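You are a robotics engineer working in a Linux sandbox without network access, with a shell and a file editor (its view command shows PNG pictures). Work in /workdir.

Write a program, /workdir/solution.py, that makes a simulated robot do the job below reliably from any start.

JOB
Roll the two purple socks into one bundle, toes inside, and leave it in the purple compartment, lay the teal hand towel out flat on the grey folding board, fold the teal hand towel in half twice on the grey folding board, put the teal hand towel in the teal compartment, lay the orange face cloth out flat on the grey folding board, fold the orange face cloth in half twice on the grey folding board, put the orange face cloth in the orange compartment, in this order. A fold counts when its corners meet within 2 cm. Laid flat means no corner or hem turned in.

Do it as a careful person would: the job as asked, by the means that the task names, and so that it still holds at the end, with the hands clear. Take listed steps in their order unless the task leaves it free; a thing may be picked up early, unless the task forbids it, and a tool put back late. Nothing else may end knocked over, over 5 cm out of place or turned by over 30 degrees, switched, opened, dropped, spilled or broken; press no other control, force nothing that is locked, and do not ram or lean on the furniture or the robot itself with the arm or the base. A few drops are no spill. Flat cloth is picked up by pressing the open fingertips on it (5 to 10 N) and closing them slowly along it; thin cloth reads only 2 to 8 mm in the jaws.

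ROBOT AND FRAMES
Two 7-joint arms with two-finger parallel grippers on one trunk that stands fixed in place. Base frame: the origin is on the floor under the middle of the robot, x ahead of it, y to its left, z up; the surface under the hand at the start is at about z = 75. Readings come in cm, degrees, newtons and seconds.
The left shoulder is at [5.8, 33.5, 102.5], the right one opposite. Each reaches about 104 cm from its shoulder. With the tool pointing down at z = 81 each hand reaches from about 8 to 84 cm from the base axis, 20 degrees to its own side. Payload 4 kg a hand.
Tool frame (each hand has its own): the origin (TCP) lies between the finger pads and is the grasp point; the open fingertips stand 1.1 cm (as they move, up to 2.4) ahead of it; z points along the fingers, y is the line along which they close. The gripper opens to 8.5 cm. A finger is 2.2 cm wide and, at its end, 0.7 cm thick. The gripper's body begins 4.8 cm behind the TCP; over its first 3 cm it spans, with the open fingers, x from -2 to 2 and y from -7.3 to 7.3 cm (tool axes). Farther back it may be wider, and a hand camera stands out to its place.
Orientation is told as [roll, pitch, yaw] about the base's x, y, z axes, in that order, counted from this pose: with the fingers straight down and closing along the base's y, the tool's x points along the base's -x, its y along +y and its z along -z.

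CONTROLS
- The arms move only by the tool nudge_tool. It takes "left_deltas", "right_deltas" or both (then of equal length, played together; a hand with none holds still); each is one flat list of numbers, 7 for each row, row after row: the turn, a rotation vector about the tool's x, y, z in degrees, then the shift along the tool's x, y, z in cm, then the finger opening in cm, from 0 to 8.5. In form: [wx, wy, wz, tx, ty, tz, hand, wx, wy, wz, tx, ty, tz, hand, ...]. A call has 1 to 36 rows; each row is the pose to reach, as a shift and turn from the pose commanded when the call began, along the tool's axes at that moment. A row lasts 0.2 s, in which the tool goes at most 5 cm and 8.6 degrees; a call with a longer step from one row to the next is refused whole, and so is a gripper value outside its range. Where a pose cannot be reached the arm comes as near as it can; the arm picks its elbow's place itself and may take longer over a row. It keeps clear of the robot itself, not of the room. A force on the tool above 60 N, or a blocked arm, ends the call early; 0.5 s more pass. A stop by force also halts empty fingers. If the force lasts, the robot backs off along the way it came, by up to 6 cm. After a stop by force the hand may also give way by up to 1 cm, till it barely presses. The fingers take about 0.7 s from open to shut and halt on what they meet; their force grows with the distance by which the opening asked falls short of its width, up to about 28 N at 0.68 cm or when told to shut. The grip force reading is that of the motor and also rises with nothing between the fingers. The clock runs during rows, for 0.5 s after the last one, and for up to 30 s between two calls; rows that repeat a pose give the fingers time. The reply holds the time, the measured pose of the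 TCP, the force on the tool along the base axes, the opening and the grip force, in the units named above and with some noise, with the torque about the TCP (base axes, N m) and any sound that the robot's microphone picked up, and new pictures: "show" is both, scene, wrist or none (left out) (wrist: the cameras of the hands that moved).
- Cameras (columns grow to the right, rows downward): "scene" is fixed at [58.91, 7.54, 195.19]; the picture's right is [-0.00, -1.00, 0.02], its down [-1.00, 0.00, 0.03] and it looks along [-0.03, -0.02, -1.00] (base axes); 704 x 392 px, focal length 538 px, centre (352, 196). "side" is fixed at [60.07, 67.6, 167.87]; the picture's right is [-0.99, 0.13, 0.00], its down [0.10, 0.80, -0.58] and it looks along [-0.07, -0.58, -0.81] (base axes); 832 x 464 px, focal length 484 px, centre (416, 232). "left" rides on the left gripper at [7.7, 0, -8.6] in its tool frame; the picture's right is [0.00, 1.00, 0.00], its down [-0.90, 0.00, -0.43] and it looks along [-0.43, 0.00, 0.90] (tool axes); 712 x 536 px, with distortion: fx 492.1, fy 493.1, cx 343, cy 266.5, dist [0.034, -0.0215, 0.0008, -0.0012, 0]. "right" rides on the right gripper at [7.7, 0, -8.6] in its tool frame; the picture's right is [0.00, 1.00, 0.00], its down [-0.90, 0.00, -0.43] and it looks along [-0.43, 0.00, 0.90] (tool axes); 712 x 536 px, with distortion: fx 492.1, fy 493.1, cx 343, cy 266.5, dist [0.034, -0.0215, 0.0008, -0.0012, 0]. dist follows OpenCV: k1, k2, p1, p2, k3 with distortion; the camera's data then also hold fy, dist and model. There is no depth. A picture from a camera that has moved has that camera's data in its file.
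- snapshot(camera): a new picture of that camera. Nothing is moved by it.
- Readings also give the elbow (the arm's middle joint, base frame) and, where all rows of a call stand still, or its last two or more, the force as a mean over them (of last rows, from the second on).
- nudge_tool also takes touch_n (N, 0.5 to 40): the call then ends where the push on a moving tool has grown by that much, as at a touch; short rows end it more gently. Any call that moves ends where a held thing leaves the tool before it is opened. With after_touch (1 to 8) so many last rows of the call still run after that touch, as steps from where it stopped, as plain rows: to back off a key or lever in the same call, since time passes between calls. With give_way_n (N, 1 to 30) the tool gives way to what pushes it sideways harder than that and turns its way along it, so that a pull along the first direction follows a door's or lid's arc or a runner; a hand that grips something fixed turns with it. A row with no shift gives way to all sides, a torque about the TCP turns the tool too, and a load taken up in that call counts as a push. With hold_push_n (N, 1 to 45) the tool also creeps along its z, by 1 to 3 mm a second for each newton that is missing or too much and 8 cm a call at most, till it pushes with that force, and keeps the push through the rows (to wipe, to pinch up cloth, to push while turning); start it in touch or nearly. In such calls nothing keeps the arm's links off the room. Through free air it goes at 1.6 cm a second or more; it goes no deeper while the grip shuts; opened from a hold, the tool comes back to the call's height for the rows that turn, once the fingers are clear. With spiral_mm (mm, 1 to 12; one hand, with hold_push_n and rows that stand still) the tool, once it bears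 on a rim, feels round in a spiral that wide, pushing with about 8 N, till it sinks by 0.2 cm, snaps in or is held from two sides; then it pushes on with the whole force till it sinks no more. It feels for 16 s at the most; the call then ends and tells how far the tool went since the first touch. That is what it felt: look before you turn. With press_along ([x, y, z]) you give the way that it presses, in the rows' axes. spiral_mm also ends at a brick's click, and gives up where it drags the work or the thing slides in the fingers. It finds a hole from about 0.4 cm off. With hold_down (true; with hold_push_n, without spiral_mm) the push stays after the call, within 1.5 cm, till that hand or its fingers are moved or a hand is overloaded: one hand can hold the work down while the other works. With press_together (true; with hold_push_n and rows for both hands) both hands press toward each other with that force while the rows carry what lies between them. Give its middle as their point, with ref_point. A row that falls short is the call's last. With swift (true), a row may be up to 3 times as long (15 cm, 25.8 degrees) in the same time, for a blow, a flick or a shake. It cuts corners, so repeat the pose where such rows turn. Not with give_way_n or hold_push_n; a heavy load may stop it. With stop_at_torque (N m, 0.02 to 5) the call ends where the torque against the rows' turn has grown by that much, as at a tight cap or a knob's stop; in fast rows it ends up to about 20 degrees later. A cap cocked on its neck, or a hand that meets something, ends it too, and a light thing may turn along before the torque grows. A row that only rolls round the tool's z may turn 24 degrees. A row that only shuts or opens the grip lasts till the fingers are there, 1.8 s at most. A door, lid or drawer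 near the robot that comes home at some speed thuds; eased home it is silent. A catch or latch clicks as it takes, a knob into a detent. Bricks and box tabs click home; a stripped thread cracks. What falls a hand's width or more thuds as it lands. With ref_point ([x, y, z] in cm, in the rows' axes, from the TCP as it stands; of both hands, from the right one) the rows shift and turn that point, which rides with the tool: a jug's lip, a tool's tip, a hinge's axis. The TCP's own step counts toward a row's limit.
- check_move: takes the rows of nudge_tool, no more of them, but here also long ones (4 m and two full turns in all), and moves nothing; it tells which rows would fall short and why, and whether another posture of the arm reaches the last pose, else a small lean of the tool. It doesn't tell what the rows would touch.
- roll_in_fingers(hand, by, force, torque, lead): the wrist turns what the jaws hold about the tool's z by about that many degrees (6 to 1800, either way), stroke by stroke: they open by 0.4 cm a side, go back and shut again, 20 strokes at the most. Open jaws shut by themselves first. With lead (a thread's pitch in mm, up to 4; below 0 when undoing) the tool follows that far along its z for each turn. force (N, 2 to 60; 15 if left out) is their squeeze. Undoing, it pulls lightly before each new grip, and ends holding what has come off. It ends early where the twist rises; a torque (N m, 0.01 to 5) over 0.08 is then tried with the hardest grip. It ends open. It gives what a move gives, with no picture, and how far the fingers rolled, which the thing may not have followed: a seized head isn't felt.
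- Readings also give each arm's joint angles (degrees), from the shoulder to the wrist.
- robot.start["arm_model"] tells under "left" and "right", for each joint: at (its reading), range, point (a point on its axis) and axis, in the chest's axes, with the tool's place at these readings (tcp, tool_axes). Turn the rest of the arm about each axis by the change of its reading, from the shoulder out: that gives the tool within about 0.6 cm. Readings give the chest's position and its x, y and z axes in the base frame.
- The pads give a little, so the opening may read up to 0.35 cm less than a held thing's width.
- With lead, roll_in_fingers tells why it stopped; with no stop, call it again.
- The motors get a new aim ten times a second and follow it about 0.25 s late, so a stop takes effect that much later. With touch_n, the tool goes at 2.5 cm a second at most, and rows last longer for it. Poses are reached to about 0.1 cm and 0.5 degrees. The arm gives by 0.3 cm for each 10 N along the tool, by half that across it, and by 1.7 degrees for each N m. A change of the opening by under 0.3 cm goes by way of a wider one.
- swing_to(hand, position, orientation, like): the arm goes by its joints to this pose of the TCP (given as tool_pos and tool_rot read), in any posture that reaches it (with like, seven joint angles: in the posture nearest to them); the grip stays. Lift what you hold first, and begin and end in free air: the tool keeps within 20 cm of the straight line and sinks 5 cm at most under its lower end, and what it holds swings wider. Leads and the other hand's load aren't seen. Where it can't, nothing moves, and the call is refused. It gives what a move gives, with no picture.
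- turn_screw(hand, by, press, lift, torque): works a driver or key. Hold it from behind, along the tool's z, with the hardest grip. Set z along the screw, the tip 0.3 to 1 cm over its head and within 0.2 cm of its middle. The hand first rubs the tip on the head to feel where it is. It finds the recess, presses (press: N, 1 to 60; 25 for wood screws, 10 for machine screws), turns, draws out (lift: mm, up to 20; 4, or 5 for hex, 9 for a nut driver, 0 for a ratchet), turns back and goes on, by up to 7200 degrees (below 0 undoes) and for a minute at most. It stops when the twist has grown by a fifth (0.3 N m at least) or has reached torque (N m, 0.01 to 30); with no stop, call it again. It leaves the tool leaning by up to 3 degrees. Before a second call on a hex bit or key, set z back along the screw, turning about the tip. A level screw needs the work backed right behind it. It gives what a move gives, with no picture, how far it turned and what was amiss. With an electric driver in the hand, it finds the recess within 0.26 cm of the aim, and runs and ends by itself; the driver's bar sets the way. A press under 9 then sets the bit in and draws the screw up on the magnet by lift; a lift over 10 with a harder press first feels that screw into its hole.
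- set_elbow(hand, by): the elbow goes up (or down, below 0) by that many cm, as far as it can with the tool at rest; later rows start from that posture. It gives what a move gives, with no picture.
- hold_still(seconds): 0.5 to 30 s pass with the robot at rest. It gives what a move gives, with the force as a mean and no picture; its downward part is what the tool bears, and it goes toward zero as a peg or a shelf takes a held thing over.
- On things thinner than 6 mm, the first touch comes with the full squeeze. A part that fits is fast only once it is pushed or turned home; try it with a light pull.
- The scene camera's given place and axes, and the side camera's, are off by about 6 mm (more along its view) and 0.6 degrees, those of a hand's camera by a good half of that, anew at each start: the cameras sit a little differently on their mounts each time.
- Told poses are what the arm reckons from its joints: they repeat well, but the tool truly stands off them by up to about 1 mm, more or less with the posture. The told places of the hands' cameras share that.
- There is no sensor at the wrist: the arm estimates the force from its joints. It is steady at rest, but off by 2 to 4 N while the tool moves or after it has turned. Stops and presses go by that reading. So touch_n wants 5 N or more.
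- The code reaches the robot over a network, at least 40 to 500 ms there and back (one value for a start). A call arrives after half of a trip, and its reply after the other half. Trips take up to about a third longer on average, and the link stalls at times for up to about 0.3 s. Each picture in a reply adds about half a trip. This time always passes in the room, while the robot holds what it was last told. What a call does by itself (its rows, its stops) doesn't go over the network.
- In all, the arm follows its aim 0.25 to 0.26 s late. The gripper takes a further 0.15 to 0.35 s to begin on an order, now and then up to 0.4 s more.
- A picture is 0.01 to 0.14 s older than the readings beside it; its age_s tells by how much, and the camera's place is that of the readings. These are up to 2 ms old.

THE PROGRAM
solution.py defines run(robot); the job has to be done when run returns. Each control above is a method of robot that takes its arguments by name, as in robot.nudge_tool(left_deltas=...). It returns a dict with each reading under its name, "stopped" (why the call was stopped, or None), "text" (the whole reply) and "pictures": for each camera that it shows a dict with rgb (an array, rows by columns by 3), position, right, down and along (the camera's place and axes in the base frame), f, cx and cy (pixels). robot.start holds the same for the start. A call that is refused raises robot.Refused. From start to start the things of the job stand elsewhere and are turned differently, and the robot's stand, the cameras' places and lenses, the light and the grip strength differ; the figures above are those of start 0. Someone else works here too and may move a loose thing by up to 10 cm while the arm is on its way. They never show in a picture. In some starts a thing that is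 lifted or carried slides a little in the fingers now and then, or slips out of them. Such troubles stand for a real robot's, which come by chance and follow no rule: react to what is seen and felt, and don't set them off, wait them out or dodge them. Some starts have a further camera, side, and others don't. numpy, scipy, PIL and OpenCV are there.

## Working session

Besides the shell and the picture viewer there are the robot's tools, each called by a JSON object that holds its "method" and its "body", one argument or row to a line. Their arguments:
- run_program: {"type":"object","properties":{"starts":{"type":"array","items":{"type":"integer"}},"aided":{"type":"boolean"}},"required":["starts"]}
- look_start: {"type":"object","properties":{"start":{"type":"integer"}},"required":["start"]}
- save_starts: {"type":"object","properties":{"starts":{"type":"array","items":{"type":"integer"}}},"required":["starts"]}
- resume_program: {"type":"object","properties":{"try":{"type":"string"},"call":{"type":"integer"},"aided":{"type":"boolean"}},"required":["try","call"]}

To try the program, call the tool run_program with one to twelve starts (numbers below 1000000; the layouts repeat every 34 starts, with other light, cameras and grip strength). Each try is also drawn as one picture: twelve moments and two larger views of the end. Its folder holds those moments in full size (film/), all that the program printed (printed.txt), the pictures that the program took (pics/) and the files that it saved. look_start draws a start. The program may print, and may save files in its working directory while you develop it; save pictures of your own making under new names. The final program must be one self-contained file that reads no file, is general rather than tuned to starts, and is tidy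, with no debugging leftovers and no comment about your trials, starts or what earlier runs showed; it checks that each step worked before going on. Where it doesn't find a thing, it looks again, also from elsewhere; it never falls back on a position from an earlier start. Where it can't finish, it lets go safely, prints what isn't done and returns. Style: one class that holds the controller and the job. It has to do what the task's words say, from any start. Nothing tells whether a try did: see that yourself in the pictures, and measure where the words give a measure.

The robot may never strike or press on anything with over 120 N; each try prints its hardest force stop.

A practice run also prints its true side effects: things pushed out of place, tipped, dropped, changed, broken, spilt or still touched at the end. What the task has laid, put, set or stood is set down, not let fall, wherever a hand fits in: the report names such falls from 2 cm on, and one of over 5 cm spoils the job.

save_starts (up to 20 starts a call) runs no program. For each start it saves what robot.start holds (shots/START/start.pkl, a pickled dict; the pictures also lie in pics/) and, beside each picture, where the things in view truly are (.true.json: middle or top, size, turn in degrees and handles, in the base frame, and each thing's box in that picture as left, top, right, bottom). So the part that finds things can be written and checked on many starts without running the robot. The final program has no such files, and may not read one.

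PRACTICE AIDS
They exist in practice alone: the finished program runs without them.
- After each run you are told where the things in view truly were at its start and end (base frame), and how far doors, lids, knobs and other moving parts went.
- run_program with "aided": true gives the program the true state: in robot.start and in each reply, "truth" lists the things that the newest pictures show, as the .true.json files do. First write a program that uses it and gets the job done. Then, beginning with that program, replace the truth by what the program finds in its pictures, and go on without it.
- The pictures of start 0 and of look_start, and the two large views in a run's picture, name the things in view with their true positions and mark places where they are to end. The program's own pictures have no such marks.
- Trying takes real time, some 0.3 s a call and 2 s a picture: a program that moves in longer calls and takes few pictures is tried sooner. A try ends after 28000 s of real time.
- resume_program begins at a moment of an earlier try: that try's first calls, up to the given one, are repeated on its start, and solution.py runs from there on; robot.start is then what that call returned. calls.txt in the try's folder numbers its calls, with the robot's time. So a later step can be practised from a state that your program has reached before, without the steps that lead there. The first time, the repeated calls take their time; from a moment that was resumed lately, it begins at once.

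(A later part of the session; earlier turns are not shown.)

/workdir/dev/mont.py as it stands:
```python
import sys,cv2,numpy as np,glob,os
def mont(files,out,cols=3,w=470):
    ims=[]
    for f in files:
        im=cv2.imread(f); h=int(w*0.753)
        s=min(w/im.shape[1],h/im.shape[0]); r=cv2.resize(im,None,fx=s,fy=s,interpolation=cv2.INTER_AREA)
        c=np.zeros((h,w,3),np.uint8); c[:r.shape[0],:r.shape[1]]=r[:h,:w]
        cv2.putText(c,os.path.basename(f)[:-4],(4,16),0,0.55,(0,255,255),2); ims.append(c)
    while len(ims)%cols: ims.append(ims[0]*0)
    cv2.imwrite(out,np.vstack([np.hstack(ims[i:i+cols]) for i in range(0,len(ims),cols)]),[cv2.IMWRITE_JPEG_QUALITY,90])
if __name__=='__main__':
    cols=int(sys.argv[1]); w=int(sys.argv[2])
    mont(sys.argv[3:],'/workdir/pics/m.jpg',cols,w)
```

```bash
cd /workdir/runs/012_start60; ls . film | grep -v -E "^(c|d)[0-9]" ; grep -n -v TRUE log.txt | sed -n 1,45p | cut -c1-210
```

```text
.:
calls.txt
data.jsonl
film
film.png
log.txt
pics
printed.txt
solution.py

film:
00_0s.png
01_36s.png
02_74s.png
03_116s.png
04_150s.png
05_191s.png
06_269s.png
07_340s.png
08_435s.png
09_544s.png
10_758s.png
11_870s.png
1:[ 17.5   17 #1]  . swing hand,position,orientation,like 0 l [ 50.6  34.8 108.7] F [0 1 0] o8.52 j -21,21,-28,75,9,85,173
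2:[ 21.8   24 #2]  . nudge swift 9 l [-12.9  15.9   6.8] F [-2  0  0] o0.00 j 36,39,25,97,-21,48,88 9 r [-12.  -36.3  26.9] F [ 5 -5 -2] o8.52 j -26,27,-10,80,-19,81,111
3:[ 23.0   25 #3]  . nudge  3 l [-12.9  16.    4.9] F [-2 -2  0] o0.00 j 36,40,24,98,-22,45,89
4:[ 25.9   30 #4]  . nudge touch_n 21 l [-12.9  15.9   2.5] F [ 0 -1  2] o0.00 j 35,43,22,99,-23,42,89
5:[ 25.9   30 #4]    ! stopped in row 11 (left hand): the force on the tool changed by as much as was asked; the commanded pose now lies on the row's line, as far along as the tool got
6:[ 27.3   33 #5]  . nudge hold_push_n 4 l [-12.9  15.9   2.5] F [ 0 -2  6] o0.00 j 34,43,22,99,-23,41,89
7:[ 29.4   38 #6]  . nudge swift,show 7 l [-2.  19.3 27.7] F [1 0 1] o8.52 j 9,36,17,62,-35,85,99 7 r [ -2.  -19.2  27.9] F [ 7 -4 -3] o8.52 j -5,37,-12,61,-18,80,88
8:[ 32.5   44 #7]  . nudge swift,show 9 l [-1.  17.  19.1] F [ 0 -1  0] o8.52 j 40,52,62,62,-45,87,10 9 r [ -1.1 -17.   19.1] F [ 8 -5 -4] o8.52 j 41,53,64,62,-46,88,11
9:[ 36.3   49 #8]  . swing hand,position,orientation,like 0 l [-1.  17.1 19.1] F [0 0 0] o8.52 j 15,42,0,60,0,76,-15
10:[ 40.1   54 #9]  . swing hand,position,orientation,like 0 r [ -1.  -17.   19.1] F [ 7 -4 -4] o8.52 j 14,43,-1,60,1,77,-16
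11:[ 41.1   57 #10]  . nudge show 2 l [-1.  17.  19.1] F [ 0 -2  0] o8.52 j 15,42,0,60,0,76,-15 2 r [ -1.  -17.   19.1] F [ 8 -4 -6] o8.52 j 15,42,-1,60,1,76,-16
12:[ 44.9   63 #11]  . nudge swift,show 13 l [-11.9  16.9  19.1] F [ 2  1 -1] o8.52 j -15,43,-64,84,39,76,108 13 r [-12.  -17.1  19. ] F [ 3 -2  0] o8.52 j -15,44,-65,85,40,76,107
13:[ 44.9   64 #11] SURVEY score 1.22 fit [-0.44, -1.27, 0.56, 18.51, 21.39, -0.11, -0.04, -0.33, -0.02, 0.11, -0.31, 0.32, 0.11, -0.05, 0.24, 0.24, -0.69] rms 0.018 472
14:[ 44.9   64 #11] BOARD ERR [-0.06, 0.07, 0.06] -0.56
15:[ 44.9   65 #12]  . snaps camera
16:[ 48.6   71 #13]  . nudge swift,show 9 l [-11.5  36.2  26.9] F [ 2  0 -2] o8.52 j -53,39,-63,80,9,77,83 9 r [ -8.3 -47.2  28.9] F [ 6 -5 -4] o8.52 j -52,49,-59,54,15,97,95
19:[ 50.6   78 #14]  . nudge swift,show 5 l [-11.5  36.3  26.9] F [ 0  1 -1] o8.52 j -52,39,-63,80,9,77,83 5 r [  4.  -46.4  28.6] F [ 7 -5 -3] o8.52 j -36,57,-55,30,19,98,99
22:[ 50.6   78 #14] BIN purple [-10.1 -48.7] [-18.1 -41.8 -18.1 -55.6  -1.8 -55.6  -2.3 -42. ]
23:[ 50.6   78 #14] BIN teal [  7.3 -40.4] [ -0.8 -25.   -0.8 -55.7  15.4 -55.7  15.4 -25. ]
24:[ 50.6   78 #14] BIN orange [-10.5 -32.6] [-18.8 -24.6 -18.8 -40.7  -2.2 -40.8  -2.2 -24.5]
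25:[ 53.6   82 #15]  . nudge swift 9 l [ 0.  10.1  9. ] F [3 3 2] o5.52 j 2,63,-56,58,49,79,130 9 r [  6.9 -10.    9.2] F [ 1  0 -1] o5.48 j 6,69,-53,36,49,86,145
26:[ 55.1   86 #16]  . nudge  4 l [ 0.  10.   2.5] F [2 2 2] o5.52 j 2,68,-54,61,53,72,128 4 r [  7.  -10.    2.5] F [ 2 -3  1] o5.48 j 5,73,-52,41,50,79,143
27:[ 60.7  154 #17]  . nudge hold_push_n,show 13 l [-0.1  9.9  2.6] F [4 2 8] o0.28 j 1,67,-54,62,52,72,127 13 r [  7.  -10.1   2.7] F [ 4 -1  7] o0.24 j 4,73,-52,42,50,78,142
28:[ 67.0  237 #18]  . nudge  22 l [-3.8 66.  29.8] F [0 1 1] o5.04 j -53,38,-53,67,43,73,123 22 r [-11.8 -69.9  25.7] F [ 4 -2 -1] o4.96 j -56,52,-55,45,41,97,171
29:[ 69.7  243 #19]  . nudge swift,show 7 l [-0.  44.2 29. ] F [ 2  1 -1] o8.52 j -37,53,-54,40,15,99,90 7 r [-11.6 -36.3  26.8] F [ 6 -5 -3] o8.52 j -31,29,-16,78,-16,82,110
31:[ 71.8  247 #20]  . nudge swift,show 5 l [ 6.5 43.4 22.9] F [2 0 0] o8.52 j -31,61,-52,33,18,94,92 5 r [-11.5 -36.3  26.9] F [ 6 -4 -3] o8.52 j -31,29,-16,77,-16,82,110
33:[ 74.3  251 #21]  . nudge swift,show 7 l [ 0.4 29.   9.1] F [ 2 -2  1] o4.04 j -13,52,-39,72,33,66,62
34:[ 76.1  256 #22]  . nudge  4 l [ 0.3 29.   2.2] F [0 0 2] o4.04 j -13,57,-36,75,35,58,60
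35:[ 85.2  303 #23]  . nudge hold_push_n,show 13 l [ 0.5 28.7  2. ] F [2 2 9] o0.60 j -12,57,-36,74,36,58,59
36:[ 86.9  312 #24]  . nudge swift 5 r [-11.5 -36.2  27. ] F [ 6 -3 -3] o8.52 j -31,29,-16,77,-16,82,110
37:[ 94.8  350 #25]  . nudge  36 l [-2.2 11.9  9.1] F [1 1 0] o0.44 j -11,55,-47,76,22,53,58
38:[ 95.8  355 #26]  . nudge  2 l [-2.2 17.8  3.4] F [-1  1  0] o0.44 j -17,59,-46,81,24,48,63
39:[ 98.5  363 #27]  . nudge  7 l [-2.1 17.9  9.4] F [ 1  1 -1] o4.04 j -18,54,-49,78,23,55,62
40:[100.2  367 #28]  . nudge swift,show 5 l [-2.  21.2 27.8] F [ 0  0 -1] o8.52 j -24,45,-57,62,13,79,68 5 r [ -2.1 -21.2  28. ] F [ 7 -5 -3] o8.52 j -11,37,-17,61,-14,81,90
42:[100.2  368 #28] NOTE sides [25.5 16.6 41.2 13.2] 462.3500000000001 [122.7  99.2  98.1 104.6] [-11.7  11.2  -5.2 -13.4  11.1 -16.5  -3.9  21.9]
43:[100.2  368 #28] pair [-4.  21.8] 0.74 True [ -5.4 -13.1] 0.74 False False
45:[102.9  372 #29]  . nudge swift,show 7 l [-4.6 18.   9.7] F [ 0 -1  0] o4.84 j -14,50,-46,81,26,57,58 7 r [ -1.9 -11.2   9.6] F [ 8 -4 -5] o4.80 j 8,46,-11,74,-4,56,75
46:[105.1  376 #30]  . nudge  4 l [-4.6 18.   3.1] F [2 1 1] o4.84 j -12,55,-42,84,30,49,57 4 r [ -1.8 -11.4   3.1] F [ 6 -4 -3] o4.80 j 8,51,-9,77,-5,48,77
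47:[115.6  422 #31]  . nudge hold_push_n,show 13 l [-4.5 17.4  1.8] F [2 0 7] o0.56 j -11,56,-41,84,30,47,56 13 r [ -1.6 -10.4   1.8] F [ 4 -3  7] o0.44 j 9,53,-10,77,-4,46,76
48:[117.3  430 #32]  . nudge  4 l [-4.6 17.3  4.3] F [ 0  0 -1] o0.44 j -11,54,-43,83,29,50,57 4 r [ -1.8 -10.5   4.1] F [ 6 -4 -3] o0.40 j 9,51,-10,76,-4,49,76
49:[120.2  440 #33]  . nudge  11 l [ 3.5 13.  38.2] F [1 1 0] o0.28 j 1,45,-44,30,22,95,63 11 r [  3.7 -13.4  38.1] F [ 6 -4 -3] o0.40 j 6,41,-12,31,-4,95,75
50:[122.9  453 #34]  . nudge touch_n 21 l [ 3.4 16.1 38.1] F [ 0 -4  1] o0.28 j -3,44,-48,33,22,94,65 21 r [  3.6 -16.4  38.1] F [ 2  2 -1] o0.40 j 3,40,-12,34,-5,94,78
51:[122.9  453 #34]    ! stopped in row 10 (left hand): the force on the tool changed by as much as was asked; the commanded pose now lies on the row's line, as far along as the tool got
52:[122.9  453 #34] NOTE span 31.145283573443454
53:[127.6  472 #35]  . nudge  20 l [-10.8  15.6   3.2] F [ 0 -1 -1] o0.24 j -9,49,-39,98,28,39,48 20 r [-11.  -15.9   3.3] F [ 1  0 -1] o0.40 j 2,42,-14,99,-3,36,80
```

```bash
cd /workdir/runs/012_start60; python ../../dev/mont.py 3 500 film/01* film/02* film/03*; cat printed.txt | head
```

```text
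(no output)
```

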